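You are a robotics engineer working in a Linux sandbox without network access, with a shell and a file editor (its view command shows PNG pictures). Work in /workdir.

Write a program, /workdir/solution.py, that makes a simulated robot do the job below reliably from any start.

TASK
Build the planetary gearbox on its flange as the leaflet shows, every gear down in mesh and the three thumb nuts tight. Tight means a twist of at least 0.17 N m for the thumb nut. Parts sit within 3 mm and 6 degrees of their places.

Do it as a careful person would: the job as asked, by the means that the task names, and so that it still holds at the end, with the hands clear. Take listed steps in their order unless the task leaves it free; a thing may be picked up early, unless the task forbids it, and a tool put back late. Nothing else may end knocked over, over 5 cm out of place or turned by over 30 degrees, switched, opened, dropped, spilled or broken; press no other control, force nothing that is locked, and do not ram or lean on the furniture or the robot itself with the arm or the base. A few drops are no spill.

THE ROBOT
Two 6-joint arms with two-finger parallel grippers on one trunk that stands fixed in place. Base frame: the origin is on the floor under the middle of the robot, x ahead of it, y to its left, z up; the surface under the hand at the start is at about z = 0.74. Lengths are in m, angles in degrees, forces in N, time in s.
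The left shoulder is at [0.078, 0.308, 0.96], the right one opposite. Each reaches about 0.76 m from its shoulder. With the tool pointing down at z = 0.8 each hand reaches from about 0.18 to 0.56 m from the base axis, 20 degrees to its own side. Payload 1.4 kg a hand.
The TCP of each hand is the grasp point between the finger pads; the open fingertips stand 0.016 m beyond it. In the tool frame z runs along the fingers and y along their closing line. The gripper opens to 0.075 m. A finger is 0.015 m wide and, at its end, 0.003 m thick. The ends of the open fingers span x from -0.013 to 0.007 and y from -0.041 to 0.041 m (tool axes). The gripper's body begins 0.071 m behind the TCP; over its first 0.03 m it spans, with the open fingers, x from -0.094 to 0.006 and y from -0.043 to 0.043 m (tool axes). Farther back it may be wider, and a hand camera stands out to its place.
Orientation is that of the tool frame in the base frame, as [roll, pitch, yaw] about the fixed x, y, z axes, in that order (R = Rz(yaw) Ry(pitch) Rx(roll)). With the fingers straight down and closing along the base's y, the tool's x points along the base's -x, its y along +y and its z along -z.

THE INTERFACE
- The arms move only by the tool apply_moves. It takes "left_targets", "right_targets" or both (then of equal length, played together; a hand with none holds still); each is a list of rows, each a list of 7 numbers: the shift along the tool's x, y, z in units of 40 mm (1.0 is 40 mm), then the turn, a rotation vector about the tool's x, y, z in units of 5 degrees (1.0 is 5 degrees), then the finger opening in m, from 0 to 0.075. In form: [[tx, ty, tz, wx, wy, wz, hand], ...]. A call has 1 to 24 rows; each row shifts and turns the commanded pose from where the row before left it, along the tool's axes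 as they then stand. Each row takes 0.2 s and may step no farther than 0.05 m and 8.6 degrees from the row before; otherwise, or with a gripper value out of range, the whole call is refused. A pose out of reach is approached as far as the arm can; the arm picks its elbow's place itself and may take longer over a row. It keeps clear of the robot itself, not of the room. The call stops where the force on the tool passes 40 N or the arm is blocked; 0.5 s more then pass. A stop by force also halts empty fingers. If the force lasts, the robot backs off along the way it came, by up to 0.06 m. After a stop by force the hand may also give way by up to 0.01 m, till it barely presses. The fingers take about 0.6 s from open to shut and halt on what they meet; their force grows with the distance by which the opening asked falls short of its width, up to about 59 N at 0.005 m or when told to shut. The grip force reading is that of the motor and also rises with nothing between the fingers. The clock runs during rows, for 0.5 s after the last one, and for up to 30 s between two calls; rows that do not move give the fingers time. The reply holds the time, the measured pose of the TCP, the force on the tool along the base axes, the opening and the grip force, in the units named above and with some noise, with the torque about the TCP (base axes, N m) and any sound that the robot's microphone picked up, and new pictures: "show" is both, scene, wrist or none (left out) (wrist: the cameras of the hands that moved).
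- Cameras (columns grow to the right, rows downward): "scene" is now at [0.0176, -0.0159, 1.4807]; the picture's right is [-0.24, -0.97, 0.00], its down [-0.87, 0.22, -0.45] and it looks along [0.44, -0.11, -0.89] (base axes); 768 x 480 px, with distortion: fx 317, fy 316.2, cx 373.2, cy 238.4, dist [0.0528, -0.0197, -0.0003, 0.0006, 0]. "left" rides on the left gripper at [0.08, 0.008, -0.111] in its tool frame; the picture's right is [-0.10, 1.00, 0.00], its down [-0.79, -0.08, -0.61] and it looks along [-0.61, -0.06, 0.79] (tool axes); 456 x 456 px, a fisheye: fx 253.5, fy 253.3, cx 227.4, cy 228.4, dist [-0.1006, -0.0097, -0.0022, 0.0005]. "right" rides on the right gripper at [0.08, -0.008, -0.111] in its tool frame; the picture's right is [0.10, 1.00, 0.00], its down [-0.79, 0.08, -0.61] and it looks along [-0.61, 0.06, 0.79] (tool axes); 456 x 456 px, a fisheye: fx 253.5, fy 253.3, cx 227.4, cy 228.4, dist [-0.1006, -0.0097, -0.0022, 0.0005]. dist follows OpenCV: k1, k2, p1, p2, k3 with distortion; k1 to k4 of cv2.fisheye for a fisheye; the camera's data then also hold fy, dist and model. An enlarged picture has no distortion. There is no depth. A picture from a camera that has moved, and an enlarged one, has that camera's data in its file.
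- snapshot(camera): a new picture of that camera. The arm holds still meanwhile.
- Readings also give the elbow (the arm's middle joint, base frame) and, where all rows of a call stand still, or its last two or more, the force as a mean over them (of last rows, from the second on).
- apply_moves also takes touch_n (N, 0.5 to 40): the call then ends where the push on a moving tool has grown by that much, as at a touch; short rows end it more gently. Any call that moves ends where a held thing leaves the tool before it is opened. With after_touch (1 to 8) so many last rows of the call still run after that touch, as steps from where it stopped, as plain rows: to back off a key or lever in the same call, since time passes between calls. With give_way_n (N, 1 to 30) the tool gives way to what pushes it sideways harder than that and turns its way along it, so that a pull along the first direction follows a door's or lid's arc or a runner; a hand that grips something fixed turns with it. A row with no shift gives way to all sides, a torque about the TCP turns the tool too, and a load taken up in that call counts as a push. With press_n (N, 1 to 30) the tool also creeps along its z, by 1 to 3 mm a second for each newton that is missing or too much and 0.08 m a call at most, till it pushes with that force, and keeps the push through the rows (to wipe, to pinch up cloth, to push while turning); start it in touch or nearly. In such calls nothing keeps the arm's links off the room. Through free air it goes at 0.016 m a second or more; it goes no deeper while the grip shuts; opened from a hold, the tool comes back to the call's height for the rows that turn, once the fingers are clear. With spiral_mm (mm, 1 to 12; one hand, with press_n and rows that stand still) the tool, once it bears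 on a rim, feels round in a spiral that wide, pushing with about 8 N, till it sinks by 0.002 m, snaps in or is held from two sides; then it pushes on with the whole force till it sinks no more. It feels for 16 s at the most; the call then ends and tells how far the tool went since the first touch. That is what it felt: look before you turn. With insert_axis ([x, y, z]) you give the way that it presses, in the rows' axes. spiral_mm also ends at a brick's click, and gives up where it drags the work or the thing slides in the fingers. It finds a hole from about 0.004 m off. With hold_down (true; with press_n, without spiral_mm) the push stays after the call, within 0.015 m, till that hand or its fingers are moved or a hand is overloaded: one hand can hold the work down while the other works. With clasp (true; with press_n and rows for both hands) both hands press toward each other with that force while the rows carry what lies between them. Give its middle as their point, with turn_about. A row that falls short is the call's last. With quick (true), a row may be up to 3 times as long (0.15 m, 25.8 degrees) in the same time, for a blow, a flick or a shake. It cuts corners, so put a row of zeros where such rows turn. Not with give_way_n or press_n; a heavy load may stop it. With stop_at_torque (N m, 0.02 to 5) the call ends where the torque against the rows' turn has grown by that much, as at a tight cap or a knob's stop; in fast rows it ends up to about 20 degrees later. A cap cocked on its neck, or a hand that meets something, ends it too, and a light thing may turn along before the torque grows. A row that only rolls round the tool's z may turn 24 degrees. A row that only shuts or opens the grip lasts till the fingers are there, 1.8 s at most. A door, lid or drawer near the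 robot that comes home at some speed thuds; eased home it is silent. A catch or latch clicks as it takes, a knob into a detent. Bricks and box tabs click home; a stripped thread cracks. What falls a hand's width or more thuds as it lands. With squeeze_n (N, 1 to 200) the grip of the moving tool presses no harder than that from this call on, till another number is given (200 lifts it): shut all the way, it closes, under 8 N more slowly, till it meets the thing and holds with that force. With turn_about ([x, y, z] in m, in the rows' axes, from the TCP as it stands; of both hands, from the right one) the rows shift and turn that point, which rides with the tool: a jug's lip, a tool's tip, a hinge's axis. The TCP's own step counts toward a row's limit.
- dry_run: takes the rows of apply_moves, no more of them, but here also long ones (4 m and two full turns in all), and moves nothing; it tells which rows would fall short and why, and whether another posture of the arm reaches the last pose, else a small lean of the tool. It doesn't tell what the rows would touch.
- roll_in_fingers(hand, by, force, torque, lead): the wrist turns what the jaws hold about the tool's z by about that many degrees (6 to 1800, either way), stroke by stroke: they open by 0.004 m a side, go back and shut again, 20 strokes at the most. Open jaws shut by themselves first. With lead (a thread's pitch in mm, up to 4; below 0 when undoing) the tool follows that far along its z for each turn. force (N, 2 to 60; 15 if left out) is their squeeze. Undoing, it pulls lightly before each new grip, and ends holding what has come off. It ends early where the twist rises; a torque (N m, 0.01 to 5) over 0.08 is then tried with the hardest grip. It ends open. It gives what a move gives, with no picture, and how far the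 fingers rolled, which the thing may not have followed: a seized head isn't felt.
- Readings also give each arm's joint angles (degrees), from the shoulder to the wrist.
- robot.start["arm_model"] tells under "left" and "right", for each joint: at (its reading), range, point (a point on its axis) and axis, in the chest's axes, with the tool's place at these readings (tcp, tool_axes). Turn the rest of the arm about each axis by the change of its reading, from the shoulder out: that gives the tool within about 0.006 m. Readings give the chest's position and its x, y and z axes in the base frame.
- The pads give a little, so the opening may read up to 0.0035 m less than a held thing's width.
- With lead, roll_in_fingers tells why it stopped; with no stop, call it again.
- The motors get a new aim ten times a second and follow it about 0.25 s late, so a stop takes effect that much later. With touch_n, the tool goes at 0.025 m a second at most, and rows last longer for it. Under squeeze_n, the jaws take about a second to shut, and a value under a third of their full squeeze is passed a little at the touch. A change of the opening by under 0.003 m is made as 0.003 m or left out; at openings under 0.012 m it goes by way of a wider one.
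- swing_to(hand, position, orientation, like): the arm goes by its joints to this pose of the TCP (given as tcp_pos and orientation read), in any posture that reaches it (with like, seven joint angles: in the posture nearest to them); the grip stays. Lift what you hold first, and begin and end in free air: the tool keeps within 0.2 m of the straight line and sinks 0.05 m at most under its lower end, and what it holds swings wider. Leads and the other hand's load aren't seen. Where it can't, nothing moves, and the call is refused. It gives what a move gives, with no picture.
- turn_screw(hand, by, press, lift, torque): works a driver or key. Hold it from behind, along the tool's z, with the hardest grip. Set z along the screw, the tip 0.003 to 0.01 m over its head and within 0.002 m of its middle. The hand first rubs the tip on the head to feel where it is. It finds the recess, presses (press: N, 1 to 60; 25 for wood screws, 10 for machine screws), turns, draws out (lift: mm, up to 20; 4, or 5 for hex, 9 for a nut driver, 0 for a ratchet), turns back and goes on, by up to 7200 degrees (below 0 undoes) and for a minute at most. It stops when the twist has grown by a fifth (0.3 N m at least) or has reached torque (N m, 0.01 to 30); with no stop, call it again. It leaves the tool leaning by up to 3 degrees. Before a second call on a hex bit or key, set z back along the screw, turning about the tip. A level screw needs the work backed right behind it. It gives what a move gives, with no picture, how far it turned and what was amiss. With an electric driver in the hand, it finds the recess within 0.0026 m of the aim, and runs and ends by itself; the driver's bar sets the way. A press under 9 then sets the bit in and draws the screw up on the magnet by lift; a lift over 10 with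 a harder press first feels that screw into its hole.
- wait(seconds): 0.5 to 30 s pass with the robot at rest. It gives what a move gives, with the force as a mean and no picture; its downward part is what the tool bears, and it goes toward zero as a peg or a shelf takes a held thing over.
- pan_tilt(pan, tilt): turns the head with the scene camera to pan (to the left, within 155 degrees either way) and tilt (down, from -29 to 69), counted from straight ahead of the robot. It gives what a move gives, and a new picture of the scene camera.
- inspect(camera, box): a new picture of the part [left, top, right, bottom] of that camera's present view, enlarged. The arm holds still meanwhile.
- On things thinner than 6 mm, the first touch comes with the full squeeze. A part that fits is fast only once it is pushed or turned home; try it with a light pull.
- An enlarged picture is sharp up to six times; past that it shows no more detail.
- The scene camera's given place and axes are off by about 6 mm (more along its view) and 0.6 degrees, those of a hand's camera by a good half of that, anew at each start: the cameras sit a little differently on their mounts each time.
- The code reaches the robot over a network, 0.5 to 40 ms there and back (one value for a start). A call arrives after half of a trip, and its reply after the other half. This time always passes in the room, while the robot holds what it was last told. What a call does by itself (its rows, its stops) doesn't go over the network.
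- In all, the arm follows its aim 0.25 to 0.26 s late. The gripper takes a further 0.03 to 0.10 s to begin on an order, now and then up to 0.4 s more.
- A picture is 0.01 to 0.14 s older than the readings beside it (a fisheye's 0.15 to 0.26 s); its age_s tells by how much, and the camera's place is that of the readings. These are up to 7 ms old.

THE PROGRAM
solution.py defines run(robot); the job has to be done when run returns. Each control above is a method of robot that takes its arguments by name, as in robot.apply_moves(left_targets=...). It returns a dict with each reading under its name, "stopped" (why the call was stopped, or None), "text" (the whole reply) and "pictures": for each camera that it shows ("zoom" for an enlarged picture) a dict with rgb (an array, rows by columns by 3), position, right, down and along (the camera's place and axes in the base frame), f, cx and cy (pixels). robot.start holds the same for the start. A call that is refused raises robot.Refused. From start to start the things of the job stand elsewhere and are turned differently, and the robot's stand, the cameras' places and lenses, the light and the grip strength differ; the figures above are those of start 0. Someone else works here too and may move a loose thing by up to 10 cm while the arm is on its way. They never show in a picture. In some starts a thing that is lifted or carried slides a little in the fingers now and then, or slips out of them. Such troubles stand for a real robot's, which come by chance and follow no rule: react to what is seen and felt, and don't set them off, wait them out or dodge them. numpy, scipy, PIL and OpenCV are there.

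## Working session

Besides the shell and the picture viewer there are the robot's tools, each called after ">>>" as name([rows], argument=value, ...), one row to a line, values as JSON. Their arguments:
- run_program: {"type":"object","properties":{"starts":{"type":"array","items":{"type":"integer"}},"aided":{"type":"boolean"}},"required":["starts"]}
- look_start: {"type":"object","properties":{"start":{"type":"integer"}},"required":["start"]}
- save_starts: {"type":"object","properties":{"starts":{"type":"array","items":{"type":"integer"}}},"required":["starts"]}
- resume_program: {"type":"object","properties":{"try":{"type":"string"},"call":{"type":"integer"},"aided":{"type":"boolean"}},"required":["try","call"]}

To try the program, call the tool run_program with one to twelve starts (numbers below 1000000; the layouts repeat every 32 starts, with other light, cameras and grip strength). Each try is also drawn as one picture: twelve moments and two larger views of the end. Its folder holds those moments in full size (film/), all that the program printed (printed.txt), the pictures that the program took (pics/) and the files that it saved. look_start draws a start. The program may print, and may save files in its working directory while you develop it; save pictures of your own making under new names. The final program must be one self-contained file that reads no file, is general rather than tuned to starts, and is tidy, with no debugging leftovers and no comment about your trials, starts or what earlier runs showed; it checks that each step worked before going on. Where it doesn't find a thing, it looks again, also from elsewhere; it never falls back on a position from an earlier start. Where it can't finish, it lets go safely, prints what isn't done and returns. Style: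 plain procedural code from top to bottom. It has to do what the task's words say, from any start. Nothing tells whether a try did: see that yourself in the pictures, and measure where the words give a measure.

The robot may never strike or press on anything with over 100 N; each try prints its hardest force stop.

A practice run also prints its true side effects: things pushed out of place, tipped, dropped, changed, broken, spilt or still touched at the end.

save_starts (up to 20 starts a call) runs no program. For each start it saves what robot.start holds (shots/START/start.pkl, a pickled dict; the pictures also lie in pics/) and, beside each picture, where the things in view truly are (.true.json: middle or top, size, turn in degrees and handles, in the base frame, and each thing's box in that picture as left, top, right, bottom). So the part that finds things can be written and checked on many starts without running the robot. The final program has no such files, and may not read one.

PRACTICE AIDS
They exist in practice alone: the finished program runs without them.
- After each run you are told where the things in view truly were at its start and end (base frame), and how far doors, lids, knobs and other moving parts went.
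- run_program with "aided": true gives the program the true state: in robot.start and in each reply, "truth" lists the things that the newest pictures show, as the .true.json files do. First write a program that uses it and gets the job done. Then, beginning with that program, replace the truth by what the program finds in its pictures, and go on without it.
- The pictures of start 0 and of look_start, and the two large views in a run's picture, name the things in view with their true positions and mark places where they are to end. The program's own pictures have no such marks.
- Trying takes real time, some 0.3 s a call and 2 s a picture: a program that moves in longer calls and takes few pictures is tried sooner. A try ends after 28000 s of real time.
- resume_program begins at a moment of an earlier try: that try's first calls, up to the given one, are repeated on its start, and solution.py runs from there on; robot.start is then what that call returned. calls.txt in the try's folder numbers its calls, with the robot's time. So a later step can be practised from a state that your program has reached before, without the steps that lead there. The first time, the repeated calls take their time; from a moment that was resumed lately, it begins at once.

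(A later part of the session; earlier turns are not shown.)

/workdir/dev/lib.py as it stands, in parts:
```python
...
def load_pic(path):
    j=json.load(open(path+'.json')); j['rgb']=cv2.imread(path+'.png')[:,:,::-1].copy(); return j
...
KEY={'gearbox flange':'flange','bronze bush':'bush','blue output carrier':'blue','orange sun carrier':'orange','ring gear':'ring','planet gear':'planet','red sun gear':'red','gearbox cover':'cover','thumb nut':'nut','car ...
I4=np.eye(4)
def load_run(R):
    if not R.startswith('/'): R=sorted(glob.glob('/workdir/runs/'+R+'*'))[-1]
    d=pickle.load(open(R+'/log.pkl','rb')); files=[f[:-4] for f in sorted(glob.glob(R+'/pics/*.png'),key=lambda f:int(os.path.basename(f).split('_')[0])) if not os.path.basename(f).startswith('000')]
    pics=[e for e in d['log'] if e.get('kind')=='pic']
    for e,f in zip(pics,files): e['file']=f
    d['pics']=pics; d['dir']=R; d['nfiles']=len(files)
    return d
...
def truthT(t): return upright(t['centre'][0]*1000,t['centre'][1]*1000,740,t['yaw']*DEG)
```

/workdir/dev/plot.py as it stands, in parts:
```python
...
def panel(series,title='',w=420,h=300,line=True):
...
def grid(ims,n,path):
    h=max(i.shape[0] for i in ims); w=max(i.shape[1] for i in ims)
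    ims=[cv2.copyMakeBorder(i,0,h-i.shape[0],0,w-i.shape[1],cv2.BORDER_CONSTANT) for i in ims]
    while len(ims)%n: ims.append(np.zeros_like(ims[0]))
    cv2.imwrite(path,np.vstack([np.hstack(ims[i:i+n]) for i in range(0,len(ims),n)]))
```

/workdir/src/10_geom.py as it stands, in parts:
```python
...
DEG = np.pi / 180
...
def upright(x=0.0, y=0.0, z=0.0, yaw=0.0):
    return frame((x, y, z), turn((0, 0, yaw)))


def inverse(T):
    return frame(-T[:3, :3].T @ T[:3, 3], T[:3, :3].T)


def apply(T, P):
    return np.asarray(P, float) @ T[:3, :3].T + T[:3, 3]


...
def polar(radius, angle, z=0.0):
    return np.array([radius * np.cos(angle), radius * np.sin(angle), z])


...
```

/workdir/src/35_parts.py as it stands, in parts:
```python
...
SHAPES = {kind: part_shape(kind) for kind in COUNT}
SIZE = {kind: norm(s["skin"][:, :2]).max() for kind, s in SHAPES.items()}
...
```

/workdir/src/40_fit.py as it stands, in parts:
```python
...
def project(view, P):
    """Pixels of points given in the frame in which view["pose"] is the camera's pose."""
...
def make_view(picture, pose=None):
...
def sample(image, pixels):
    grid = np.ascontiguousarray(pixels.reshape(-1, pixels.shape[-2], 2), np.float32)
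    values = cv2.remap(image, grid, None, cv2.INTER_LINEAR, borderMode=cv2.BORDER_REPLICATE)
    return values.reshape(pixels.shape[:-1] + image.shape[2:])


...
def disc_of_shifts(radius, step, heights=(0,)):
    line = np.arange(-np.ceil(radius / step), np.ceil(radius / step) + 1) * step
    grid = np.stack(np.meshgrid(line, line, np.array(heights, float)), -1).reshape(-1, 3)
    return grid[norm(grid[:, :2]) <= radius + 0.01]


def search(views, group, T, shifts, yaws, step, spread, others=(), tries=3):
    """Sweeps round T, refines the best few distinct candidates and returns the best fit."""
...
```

```bash
cd /workdir && cat $(ls -d runs/* | tail -1)/log.txt | cut -c1-170 | grep -v view
```

```text
  24.1 p9   mount left [-1.61  0.96  2.21  0.01 -0.1   0.23] 0.96 0.95
  29.0 p10  locate left flange sup 0.81 miss [-15.39  26.98 -24.55   1.45   5.16   3.36] surprise 6.65 radius 74.32
  29.0 p10     left [ 1.46 -0.09 -0.65 -0.07  0.06  0.06] T [ 575.74 -134.75] 72.01
  29.0 p10      err [ 1.31 -0.43 -1.   -3.17  1.98 -1.46  0.15  0.86  0.1   1.38  1.2 ] [-5.28 -1.75 -0.21]
  33.0 p11  locate left flange sup 0.86 miss [-1.98 -2.11 -1.62 -0.46  0.84  0.13] surprise 5.89 radius 13.23
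  33.0 p11     left [ 1.11  1.31 -0.32  0.09  0.08  0.17] T [ 575.77 -134.88] 70.60
  33.0 p11      err [ 1.07 -0.28 -0.59 -3.42  1.73 -3.26 -0.06  0.91 -0.06  1.31  1.2 ] [-5.45 -0.82 -0.2 ]
  37.0 p12  locate left flange sup 0.89 miss [ 0.46  1.03 -0.93  0.09  0.12  0.01] surprise 1.68 radius 8.00
  37.0 p12     left [ 0.28  0.62 -0.42  0.05  0.04  0.03] T [ 575.81 -134.91] 70.55
  37.0 p12      err [ 1.09 -0.42 -0.78 -3.39  1.72 -3.3   0.04  0.96 -0.02  1.32  1.2 ] [-5.74 -0.65 -0.15]
  40.8 p13  locate left flange sup 0.86 miss [-1.4  -1.11 -0.94  0.07  0.13 -0.16] surprise 2.10 radius 8.00
  40.8 p13     left [-0.91 -0.7  -0.41  0.02  0.07 -0.1 ] T [ 575.82 -134.92] 70.65
  40.8 p13      err [ 1.09 -0.58 -0.85 -3.41  1.77 -3.15  0.13  0.97  0.04  1.37  1.27] [-5.85 -0.57 -0.11]
  45.7 p14  locate left flange sup 0.90 miss [ 0.72 -0.42  0.1  -0.06 -0.02 -0.06] surprise 1.11 radius 8.00
  45.7 p14     left [ 0.3  -0.12  0.16 -0.04 -0.02 -0.01] T [ 575.8 -134.9] 70.63
  45.7 p14      err [ 1.1  -0.74 -0.6  -3.5   1.78 -3.15  0.15  0.96  0.04  1.2   1.27] [-5.7  -0.73 -0.05]
  49.5 p15  locate left flange sup 0.87 miss [ 2.25 -0.64  0.33 -0.06 -0.   -0.11] surprise 12.48 radius 8.00
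  49.5 p15     left [ 1.56  0.06  0.72 -0.07 -0.06  0.1 ] T [ 575.84 -134.92] 70.64
  49.5 p15      err [ 1.11 -0.73 -0.74 -3.39  1.79 -3.17  0.19  0.97  0.04  1.17  1.27] [-5.99 -0.6  -0.17]
  53.2 p16  locate left flange sup 0.85 miss [ 1.31  0.16  0.51 -0.04  0.01 -0.11] surprise 3.51 radius 8.00
  53.2 p16     left [ 0.89  0.38  0.57 -0.03 -0.02  0.  ] T [ 575.84 -134.91] 70.53
  53.2 p16      err [ 1.12 -0.73 -0.58 -3.46  1.79 -3.22  0.15  0.96  0.02  1.16  1.32] [-5.97 -0.64 -0.24]
  57.9 p17  locate left flange sup 0.88 miss [1.85 0.24 0.02 0.07 0.02 0.14] surprise 4.21 radius 8.00
  57.9 p17     left [ 0.97  0.54  0.    0.03 -0.    0.1 ] T [ 575.96 -134.99] 70.58
  57.9 p17      err [ 1.13 -0.31 -1.4  -3.02  1.78 -3.18  0.18  0.95 -0.07  1.22  1.32] [-6.82 -0.05 -0.49]
  66.1 p17  arrive [ 0.11  0.53  3.56 -0.05 -0.16  0.14]
  67.9 p17  settled 1 0.75 [ 0.88  0.64 -0.05 -0.03  0.11  0.26]
  73.7 p17  settled 4 1.24 [-1.32  0.64 -3.89 -0.2   0.72  0.3 ]
  80.7 p17  arrive [-0.23  0.47  1.42 -0.15 -0.13  0.14]
  93.3 p17  settled 10 1.33 [ 0.7  -0.15  1.05  0.18 -0.63 -0.24]
  95.1 p17  settled 1 1.49 [-0.3   0.32 -2.78 -0.12 -0.1   0.06]
 101.7 p17  arrive [ 0.1   1.14 -0.24 -0.13 -0.08  0.37]
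 101.7 p17  settled 0 0.82 [ 0.12  1.11 -0.24 -0.13 -0.08  0.37]
 106.9 p17  settled 4 1.40 [-1.31  0.45 -4.04 -0.52  0.43  0.2 ]
 114.7 p17  arrive [ 0.16  0.74  0.31 -0.02 -0.11  0.12]
 114.7 p17  settled 0 0.61 [ 0.19  0.74  0.31 -0.02 -0.11  0.12]
 119.9 p17  settled 4 1.39 [-1.08  0.14 -4.16 -0.69  0.46  0.09]
 128.3 p17  arrive [ 0.28 -0.4   1.56 -0.01 -0.05  0.05]
 132.9 p17  settled 4 1.78 [ 0.39  0.48  1.73  0.03 -0.04 -0.25]
 135.8 p17  settled 2 0.90 [-0.48  0.13 -2.44 -0.41  0.39  0.07]
 144.4 p17  arrive [ 0.56  0.75  0.87 -0.15  0.06  0.14]
 145.6 p17  settled 1 0.94 [ 0.36  0.45  0.79 -0.27  0.14  0.23]
 150.8 p17  settled 4 1.57 [-0.82  0.4  -3.47 -0.72  0.73  0.06]
 158.6 p17  arrive [ 0.06  1.67 -0.07 -0.12 -0.09  0.36]
 159.7 p17  settled 1 0.57 [ 0.21  0.71 -0.17 -0.12 -0.15  0.24]
 164.4 p17  settled 3 1.38 [-1.41  0.28 -3.93 -0.48  0.42  0.21]
 171.2 p17  arrive [-0.1   0.63  0.79  0.18  0.29  0.02]
 171.2 p17  settled 0 0.98 [-0.18  0.68  0.79  0.18  0.29  0.02]
 177.5 p17  settled 5 1.17 [-0.41 -0.12 -2.99 -0.27  0.62  0.09]
 184.3 p17  arrive [ 0.55  0.1   0.57 -0.09  0.08  0.12]
 184.3 p17  settled 0 0.69 [ 0.53  0.08  0.57 -0.09  0.08  0.12]
 189.5 p17  settled 4 0.83 [-0.72  0.32 -3.14 -0.24  0.46  0.05]
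 195.7 p17  arrive [ 0.18  0.18  1.52 -0.06  0.02 -0.17]
 196.8 p17  settled 1 1.51 [ 0.08 -0.17  1.5  -0.06  0.01 -0.1 ]
 202.6 p17  settled 5 1.00 [-1.05  0.26 -2.95 -0.31  0.5  -0.06]
 202.6 p17  play [[ 0.31  1.36  0.49  1.    0.58  0.7 ]
 [-0.68 -1.29 -1.32 -0.61 -0.83 -0.97]]
 203.3 p17  regain [-0.04 -0.   -0.01  0.02 -0.02 -0.01]
 205.3 p17  lag [-0.4  -1.16 -1.27  0.94 -0.54 -0.75]
 221.7 p19  mount right [ 1.42 -0.36  3.13  0.35  0.1  -0.32] 0.96 0.93
 225.6 p20  locate right flange sup 0.81 miss [-6.61  5.1  -5.8  -0.52 -0.41 -0.78] surprise 2.20 radius 70.09
 225.6 p20     left [ 0.12  0.14  0.12 -0.   -0.01 -0.01] T [ 574.89 -134.81] 69.18
 225.6 p20      err [-0.68 -0.44 -0.28  0.96 -0.61  0.06  0.15  0.87  0.17  1.4   1.2 ] [ 7.6  -1.33  0.23]
 229.7 p21  locate right flange sup 0.82 miss [-0.05  2.09  3.05  0.85 -0.14  0.04] surprise 4.06 radius 10.07
 229.7 p21     left [-0.17  0.1   0.21  0.08  0.   -0.02] T [ 574.73 -134.84] 70.66
 229.7 p21      err [-0.79  0.11 -0.34  1.17 -0.89 -1.58  0.    0.31  0.27  1.33  1.2 ] [ 8.76 -1.07 -0.47]
 233.6 p22  locate right flange sup 0.86 miss [ 0.03 -1.19 -0.94 -0.05 -0.05 -0.05] surprise 2.16 radius 8.00
 233.6 p22     left [-0.02 -0.68 -0.4  -0.02 -0.   -0.04] T [ 574.6 -134.9] 70.71
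 233.6 p22      err [-0.79 -0.05 -0.16  1.25 -0.95 -1.64 -0.02  0.3   0.27  1.23  1.2 ] [ 9.65 -0.7  -0.64]
 237.3 p23  locate right flange sup 0.84 miss [ 0.51 -1.19 -0.41 -0.17 -0.13 -0.05] surprise 1.64 radius 8.00
 237.3 p23     left [ 0.16 -0.56 -0.16 -0.05 -0.04 -0.06] T [ 574.53 -134.91] 70.98
 237.3 p23      err [-0.83 -0.19 -0.02  1.26 -1.1  -1.95 -0.    0.3   0.29  1.1   1.32] [10.19 -0.6  -0.68]
 242.0 p24  locate right flange sup 0.82 miss [-0.08  1.87 -0.03  0.2   0.13  0.04] surprise 3.93 radius 8.00
 242.0 p24     left [-0.15  1.24 -0.    0.1   0.06  0.06] T [ 574.59 -134.89] 70.75
 242.0 p24      err [-0.81 -0.05 -0.18  1.32 -0.98 -1.7  -0.01  0.25  0.27  1.07  1.46] [ 9.74 -0.75 -0.68]
 245.7 p25  locate right flange sup 0.84 miss [ 0.56  0.71  0.64  0.23 -0.05 -0.  ] surprise 2.77 radius 8.00
 245.7 p25     left [ 0.39  0.51  0.46  0.17 -0.03 -0.01] T [ 574.58 -134.89] 70.80
 245.7 p25      err [-0.8  -0.1  -0.19  1.33 -0.94 -1.75  0.03  0.23  0.31  1.07  1.47] [ 9.77 -0.71 -0.68]
 249.4 p26  locate right flange sup 0.83 miss [ 1.32  0.32  0.16  0.28 -0.09 -0.06] surprise 5.21 radius 8.00
 249.4 p26     left [ 0.94  0.08  0.24  0.16 -0.11 -0.05] T [ 574.58 -134.91] 70.66
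 249.4 p26      err [-0.77 -0.11 -0.1   1.36 -0.87 -1.61  0.03  0.23  0.28  0.93  1.63] [ 9.83 -0.58 -0.62]
 254.1 p27  locate right flange sup 0.84 miss [-0.37  0.14 -0.06  0.01  0.08  0.01] surprise 0.31 radius 8.00
 254.1 p27     left [-0.26  0.11 -0.07  0.01  0.06  0.01] T [ 574.57 -134.91] 70.68
 254.1 p27      err [-0.77 -0.13 -0.05  1.33 -0.87 -1.62  0.03  0.23  0.26  0.86  1.63] [ 9.87 -0.57 -0.67]
 260.9 p27  arrive [ 0.07 -0.12  4.04  0.11 -0.11  0.2 ]
 262.6 p27  settled 1 0.59 [ 0.13  0.39  0.32  0.24 -0.34  0.12]
 266.7 p27  settled 3 1.42 [-1.23 -0.75 -3.13 -0.31  0.13  0.18]
 272.9 p27  arrive [-0.21 -1.48  0.58  0.03  0.13 -0.3 ]
 274.0 p27  settled 1 0.58 [-0.4   0.03  0.12  0.43  0.24  0.12]
 286.1 p27  settled 10 1.41 [-1.16 -1.07 -3.83  0.1   0.68  0.11]
 292.9 p27  arrive [-0.42 -0.54  1.11 -0.07 -0.01  0.07]
 295.2 p27  settled 2 1.11 [-0.23  0.15  1.05  0.23 -0.04  0.39]
 296.3 p27  settled 1 0.68 [-0.79  0.18 -2.82 -0.11  0.3  -0.09]
 302.3 p27  arrive [-0.66 -1.2   2.29 -0.04 -0.16 -0.16]
 305.2 p27  settled 2 0.76 [ 0.23  0.83 -0.19  0.45 -0.07  0.08]
 311.0 p27  settled 4 1.00 [-1.52 -0.44 -4.2  -0.18  0.48  0.09]
 318.0 p27  arrive [-0.39 -0.3  -0.22 -0.1   0.03  0.32]
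 318.0 p27  settled 0 0.45 [-0.4  -0.32 -0.22 -0.1   0.03  0.32]
 322.6 p27  settled 4 0.67 [-1.31 -0.26 -4.61 -0.41  0.48  0.  ]
 329.8 p27  arrive [-0.72 -0.47 -0.28  0.09  0.19 -0.09]
 329.8 p27  settled 0 0.69 [-0.76 -0.44 -0.28  0.09  0.19 -0.09]
 336.7 p27  settled 6 0.95 [-1.54 -0.48 -4.53 -0.34  0.45  0.05]
 344.5 p27  arrive [ 0.04  0.36 -0.33 -0.01  0.17  0.07]
 344.5 p27  settled 0 0.45 [-0.01  0.36 -0.34 -0.01  0.17  0.07]
 349.7 p27  settled 4 0.50 [-1.19 -0.28 -4.42 -0.32  0.66  0.11]
 356.3 p27  arrive [-0.05  0.35  1.01  0.05 -0.32 -0.18]
 362.0 p27  settled 5 1.02 [-0.09 -0.03  0.97 -0.02 -0.31 -0.02]
 363.8 p27  settled 1 1.00 [-0.62 -0.44 -3.01 -0.3   0.05 -0.02]
 370.8 p27  arrive [-1.27  0.96 -0.86  0.16 -0.02  0.04]
 385.2 p27  settled 11 1.72 [-0.38 -1.6  -1.29  0.12 -0.2  -0.36]
 398.4 p27  settled 11 1.80 [-1.94 -0.2  -4.97  0.43  0.32 -0.17]
 405.2 p27  arrive [ 0.05 -0.25  1.12 -0.15 -0.07  0.09]
 406.4 p27  settled 1 0.86 [ 0.   -0.21  0.84 -0.1  -0.04 -0.13]
 413.3 p27  settled 6 0.85 [-1.2   0.05 -3.04 -0.07  0.45  0.03]
 413.3 p27  play [[ 0.42  1.06  0.74  0.85  0.81  0.88]
 [-0.3  -1.39 -1.15 -0.76 -0.74 -0.91]]
 414.1 p27  regain [ 0.01  0.01 -0.   -0.01 -0.   -0.  ]
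 416.0 p27  lag [ 0.46  1.37 -1.32  0.93  0.91  0.92]
```

```bash
cd /workdir && cat > dev/trims.py <<'E'
exec(open('/workdir/dev/lib.py').read())
L=[e for R in sys.argv[1:] for d in glob.glob('/workdir/runs/'+R+'*') if os.path.exists(d+'/log.pkl') for e in load_run(d)['log'] if e['kind']=='trim']
W=np.array([e['want'] for e in L])/DEG; G=np.array([e['got'] for e in L])/DEG
grid([panel([(W[:,j].clip(-1.2,1.2),G[:,j].clip(-1.2,1.2)),(np.array([-.5,.5]),np.array([-.5,.5]))],'j%d'%(j+1),330,280,False) for j in range(6)],6,'/tmp/p.png')
E
python3 dev/trims.py 011; python3 - <<'E'
exec(open('/workdir/dev/lib.py').read())
d=load_run('009_start41')
ims=[cv2.imread(e['file']+'.png') for e in d['pics'][1:7]]
grid(ims[3:]+ims[:3],3,'/tmp/q.png')
im=cv2.imread('/tmp/q.png'); cv2.imwrite('/tmp/q.png',cv2.resize(im,None,fx=.8,fy=.8,interpolation=cv2.INTER_AREA))
E
```

```text
(no output)
```

View /tmp/p.png

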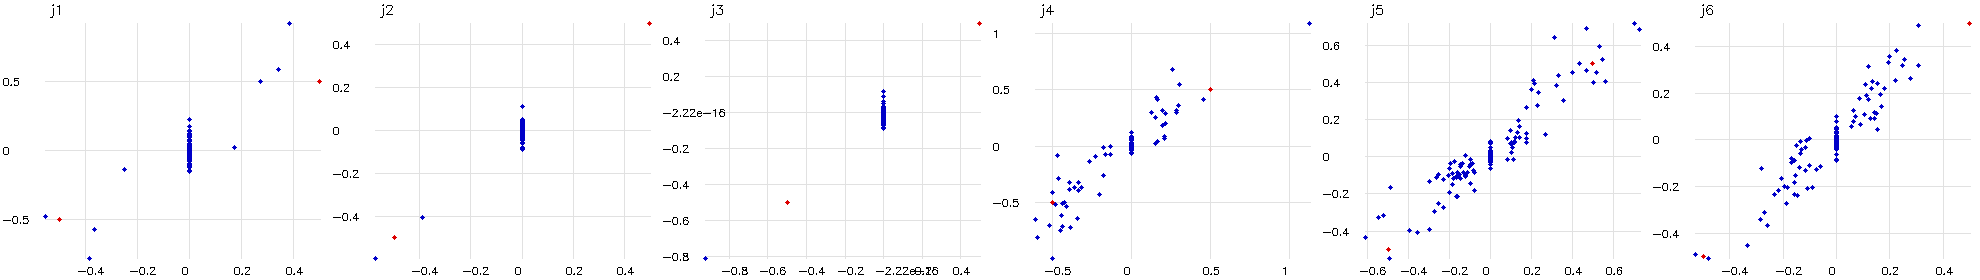

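View /tmp/q.png

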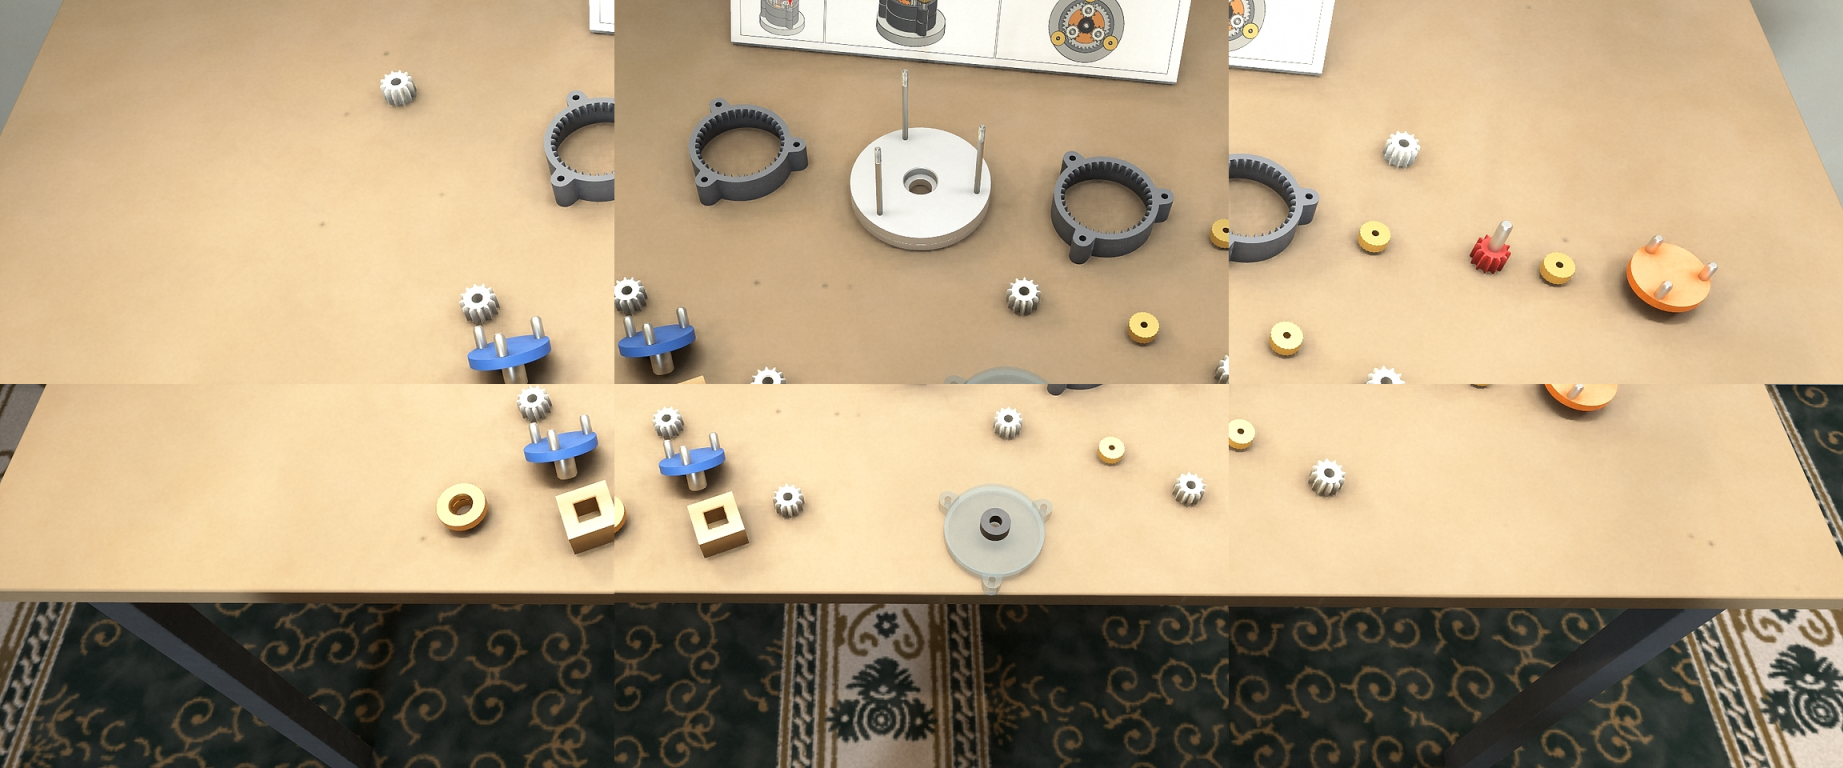

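```bash
cd /workdir && cat > /tmp/b.py <<'E'
exec(open('/workdir/dev/lib.py').read())
TOP={'flange':(35,20),'bush':(14,17.6),'blue':(12,30),'orange':(12,24),'ring':(41,26),'planet':(7.5,18),'red':(10,16),'cover':(28,15),'nut':(7.5,12.8)}
S={k:[] for k in TOP}; ims=[]
for R in sorted(glob.glob('runs/009*'))+['runs/011_start7']:
    d=load_run('/workdir/'+R); views=[make_view(load_pic(e['file'])) for e in d['pics'][1:7]]
    base=make_view(load_pic(d['pics'][0]['file'])); ims.append(cv2.imread(d['pics'][0]['file']+'.png')[0:360,60:700])
    tc=[]
    for t in d['pics'][0]['truth']:
        k=KEY[t['name']]
        if k not in TOP or t['tilt']>5: continue
        T=truthT(t)@upright(yaw=(15 if k=='red' else 90)*DEG)
        v=min(views,key=lambda v:np.abs((project(v,T[:3,3])-[384,240])/[384,240]).max())
        F,s,_=search([v],[(SHAPES[k],I4)],T,disc_of_shifts(20,2),[0],2,[8,8,3,.01,.01,.05])
        ring=lambda r,z: sample(v['image'],project(v,apply(F,[polar(r,a,z) for a in np.arange(24)*15*DEG]))[None])[0]
        c=np.median(ring(*TOP[k]),0); tb=np.median(ring(SIZE[k]+22,0),0); L=np.log((c+4)/(tb+4)); tc.append(tb)
        S[k].append([L[0]-L[1],L[2]-L[1],L[1],s,*(F[:2,3]-T[:2,3])])
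    print(R,np.min(tc,0),np.max(tc,0))
for k in S:
    a=np.array(S[k]); print('%-7s'%k,len(a),'min',a.min(0),'med',np.median(a,0),'max',a.max(0))
grid(ims[:6],3,'/tmp/p.png')
E
python3 /tmp/b.py
```

```text
runs/009_start0 [141.66 116.83  86.88] [185.47 153.87 118.74]
runs/009_start2 [142.2  109.44  78.96] [158.14 123.62  88.96]
runs/009_start33 [191.36 155.53 115.32] [246.29 200.12 148.34]
runs/009_start37 [160.22 125.83  96.87] [228.38 181.86 145.67]
runs/009_start41 [189.47 161.43 125.01] [252.72 226.96 181.26]
runs/009_start8 [144.13 121.07  91.65] [170.1  143.8  107.71]
runs/011_start7 [164.02 135.75 104.39] [191.38 157.35 119.54]
flange  7 min [ -0.18   0.21   0.39   0.81  -4.66 -14.9 ] med [-0.17  0.22  0.48  0.85  2.21  3.04] max [-0.16  0.24  0.53  0.87 11.15  7.84]
bush    7 min [ -0.21  -0.46  -0.1    0.69  -8.   -13.08] med [-0.05 -0.24  0.28  0.86  1.97  2.83] max [0.13 0.07 0.46 0.91 7.17 6.57]
blue    4 min [ -0.5    0.6   -0.15   0.91  -6.5  -13.29] med [-0.45  0.64 -0.1   0.93 -1.04  0.12] max [-0.32  0.68 -0.03  0.95  3.15  6.3 ]
orange  7 min [ -0.01  -0.5    0.05   0.64  -5.15 -13.63] med [ 0.2  -0.29  0.11  0.9  -0.75  1.19] max [ 0.36 -0.12  0.14  0.91 14.13 16.81]
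ring    14 min [ -0.19   0.22  -0.16   0.79  -8.03 -20.12] med [-0.17  0.25 -0.1   0.83  1.71  4.13] max [-0.15  0.29 -0.07  0.85 11.8  14.44]
planet  42 min [ -0.22   0.19   0.11   0.45  -9.24 -16.6 ] med [-0.18  0.23  0.45  0.67  0.27  1.97] max [-0.11  0.31  0.69  0.73 12.46 13.68]
red     7 min [  0.44   0.11  -0.97   0.82  -8.61 -14.9 ] med [ 0.68  0.13 -0.87  0.84 -2.88  2.02] max [ 0.83  0.18 -0.79  0.87 11.65 14.54]
cover   7 min [ -0.14   0.14  -0.13   0.84  -8.71 -12.04] med [-0.13  0.15 -0.09  0.85 -4.28 -0.13] max [-0.1   0.17 -0.08  0.88  4.75  2.62]
nut     14 min [ -0.16  -0.35   0.06   0.78  -5.72 -14.28] med [-0.04 -0.3   0.18  0.91 -0.97  0.66] max [-0.    0.05  0.41  0.95 13.65 15.76]
```

View /tmp/p.png

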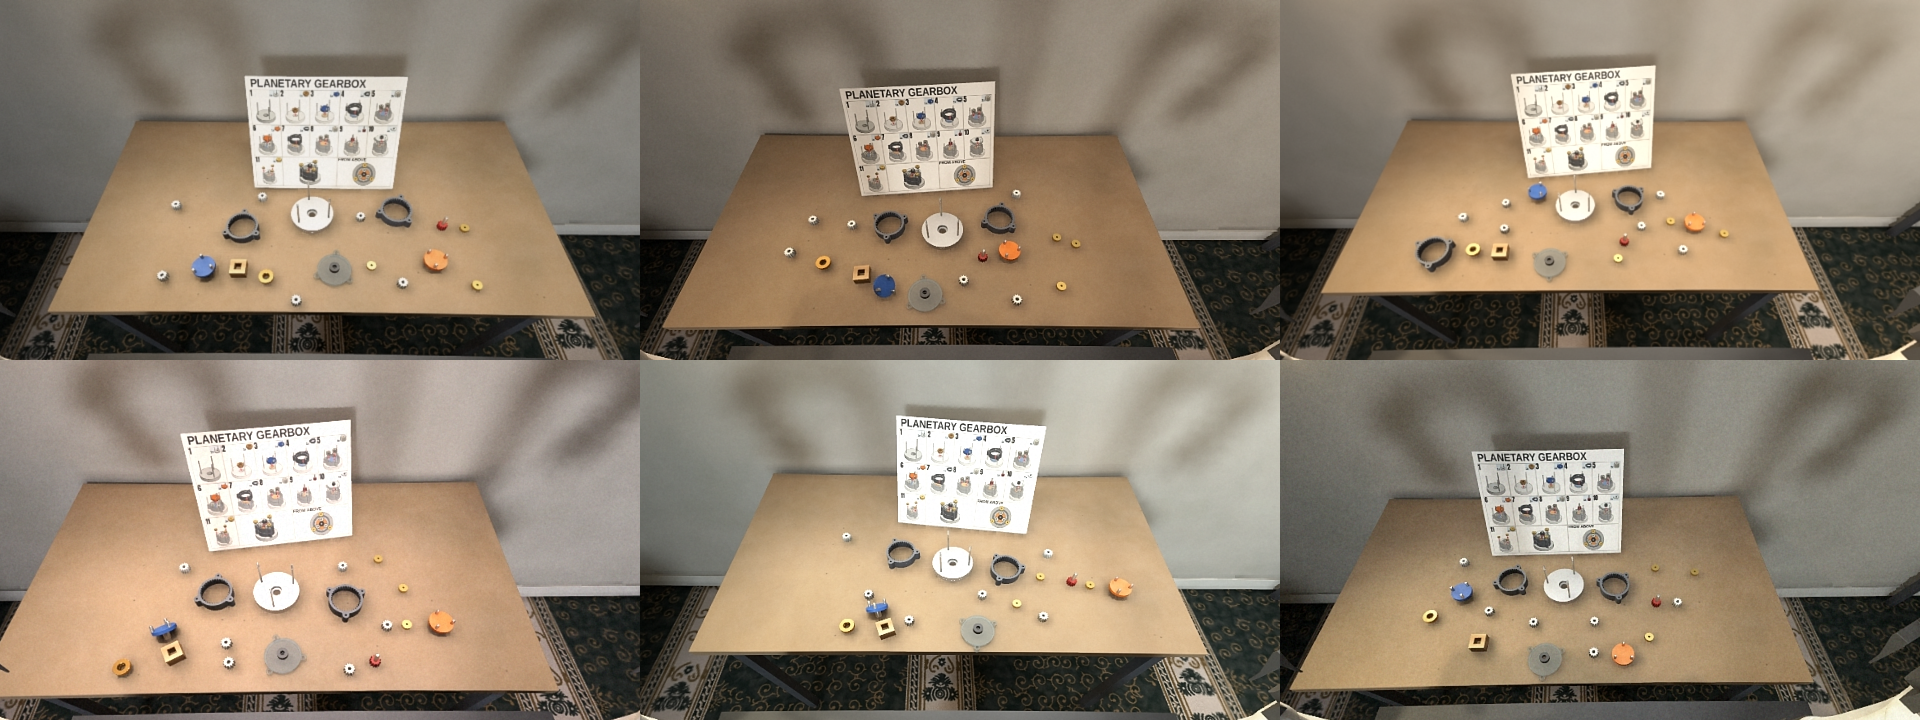

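```bash
cd /workdir && cat > /tmp/b.py <<'E'
exec(open('/workdir/dev/lib.py').read())
from scipy.optimize import least_squares
for R in sorted(glob.glob('runs/009*'))+['runs/011_start7']:
    d=load_run('/workdir/'+R); v=make_view(load_pic(d['pics'][0]['file'])); im=v['image']
    fl=np.array(d['pics'][0]['truth'][0]['centre'])*1000
    u=project(v,np.array([fl[0]+170,fl[1],860])).astype(int); box=im[u[1]-25:u[1]+25,u[0]-40:u[0]+40].reshape(-1,3); w=np.percentile(box,80,axis=0)
    m=((im/w).min(2)>.86).astype(np.uint8); m=cv2.morphologyEx(m,cv2.MORPH_CLOSE,np.ones((3,3)));m=cv2.morphologyEx(m,cv2.MORPH_OPEN,np.ones((2,2)))
    c=max(cv2.findContours(m,cv2.RETR_EXTERNAL,cv2.CHAIN_APPROX_NONE)[0],key=cv2.contourArea); q=cv2.approxPolyDP(cv2.convexHull(c),6,True)[:,0].astype(float)
    if len(q)!=4: print('skip',len(q)); continue
    q=q[np.argsort(q[:,1])]; q=np.vstack([sorted(q[:2],key=lambda p:p[0]),sorted(q[2:],key=lambda p:p[0])])
    def P(x): return apply(upright(x[0],x[1],740,x[2]),[[x[4],x[3],x[5]],[x[4],-x[3],x[5]],[0,x[3],0],[0,-x[3],0]])
    f=least_squares(lambda x:(project(v,P(x))-q).ravel(),[fl[0]+130,fl[1],0,170,80,250])
    x=f.x; print(R[5:],x[:2],'yaw %.1f'%(x[2]/DEG),x[3:],'res %.1f'%np.abs(f.fun).max(),'flange in card frame',apply(inverse(upright(x[0],x[1],740,x[2])),fl)[:2])
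E
python3 /tmp/b.py
```

```text
009_start0 [681.8  -34.23] yaw -0.3 [211.21 151.67 256.12] res 0.4 flange in card frame [-114.1    51.57]
skip 5
009_start33 [763.39   6.61] yaw 6.5 [208.6  148.59 256.75] res 0.1 flange in card frame [-148.5    60.54]
009_start37 [685.58  90.82] yaw 8.5 [210.49 152.02 258.  ] res 0.0 flange in card frame [-189.13   30.63]
009_start41 [765.99 -29.58] yaw -6.7 [207.87 151.9  250.33] res 0.4 flange in card frame [-155.69    5.43]
skip 5
011_start7 [ 713.18 -117.13] yaw 6.5 [209.43 153.76 247.04] res 0.9 flange in card frame [-143.83    2.36]
```

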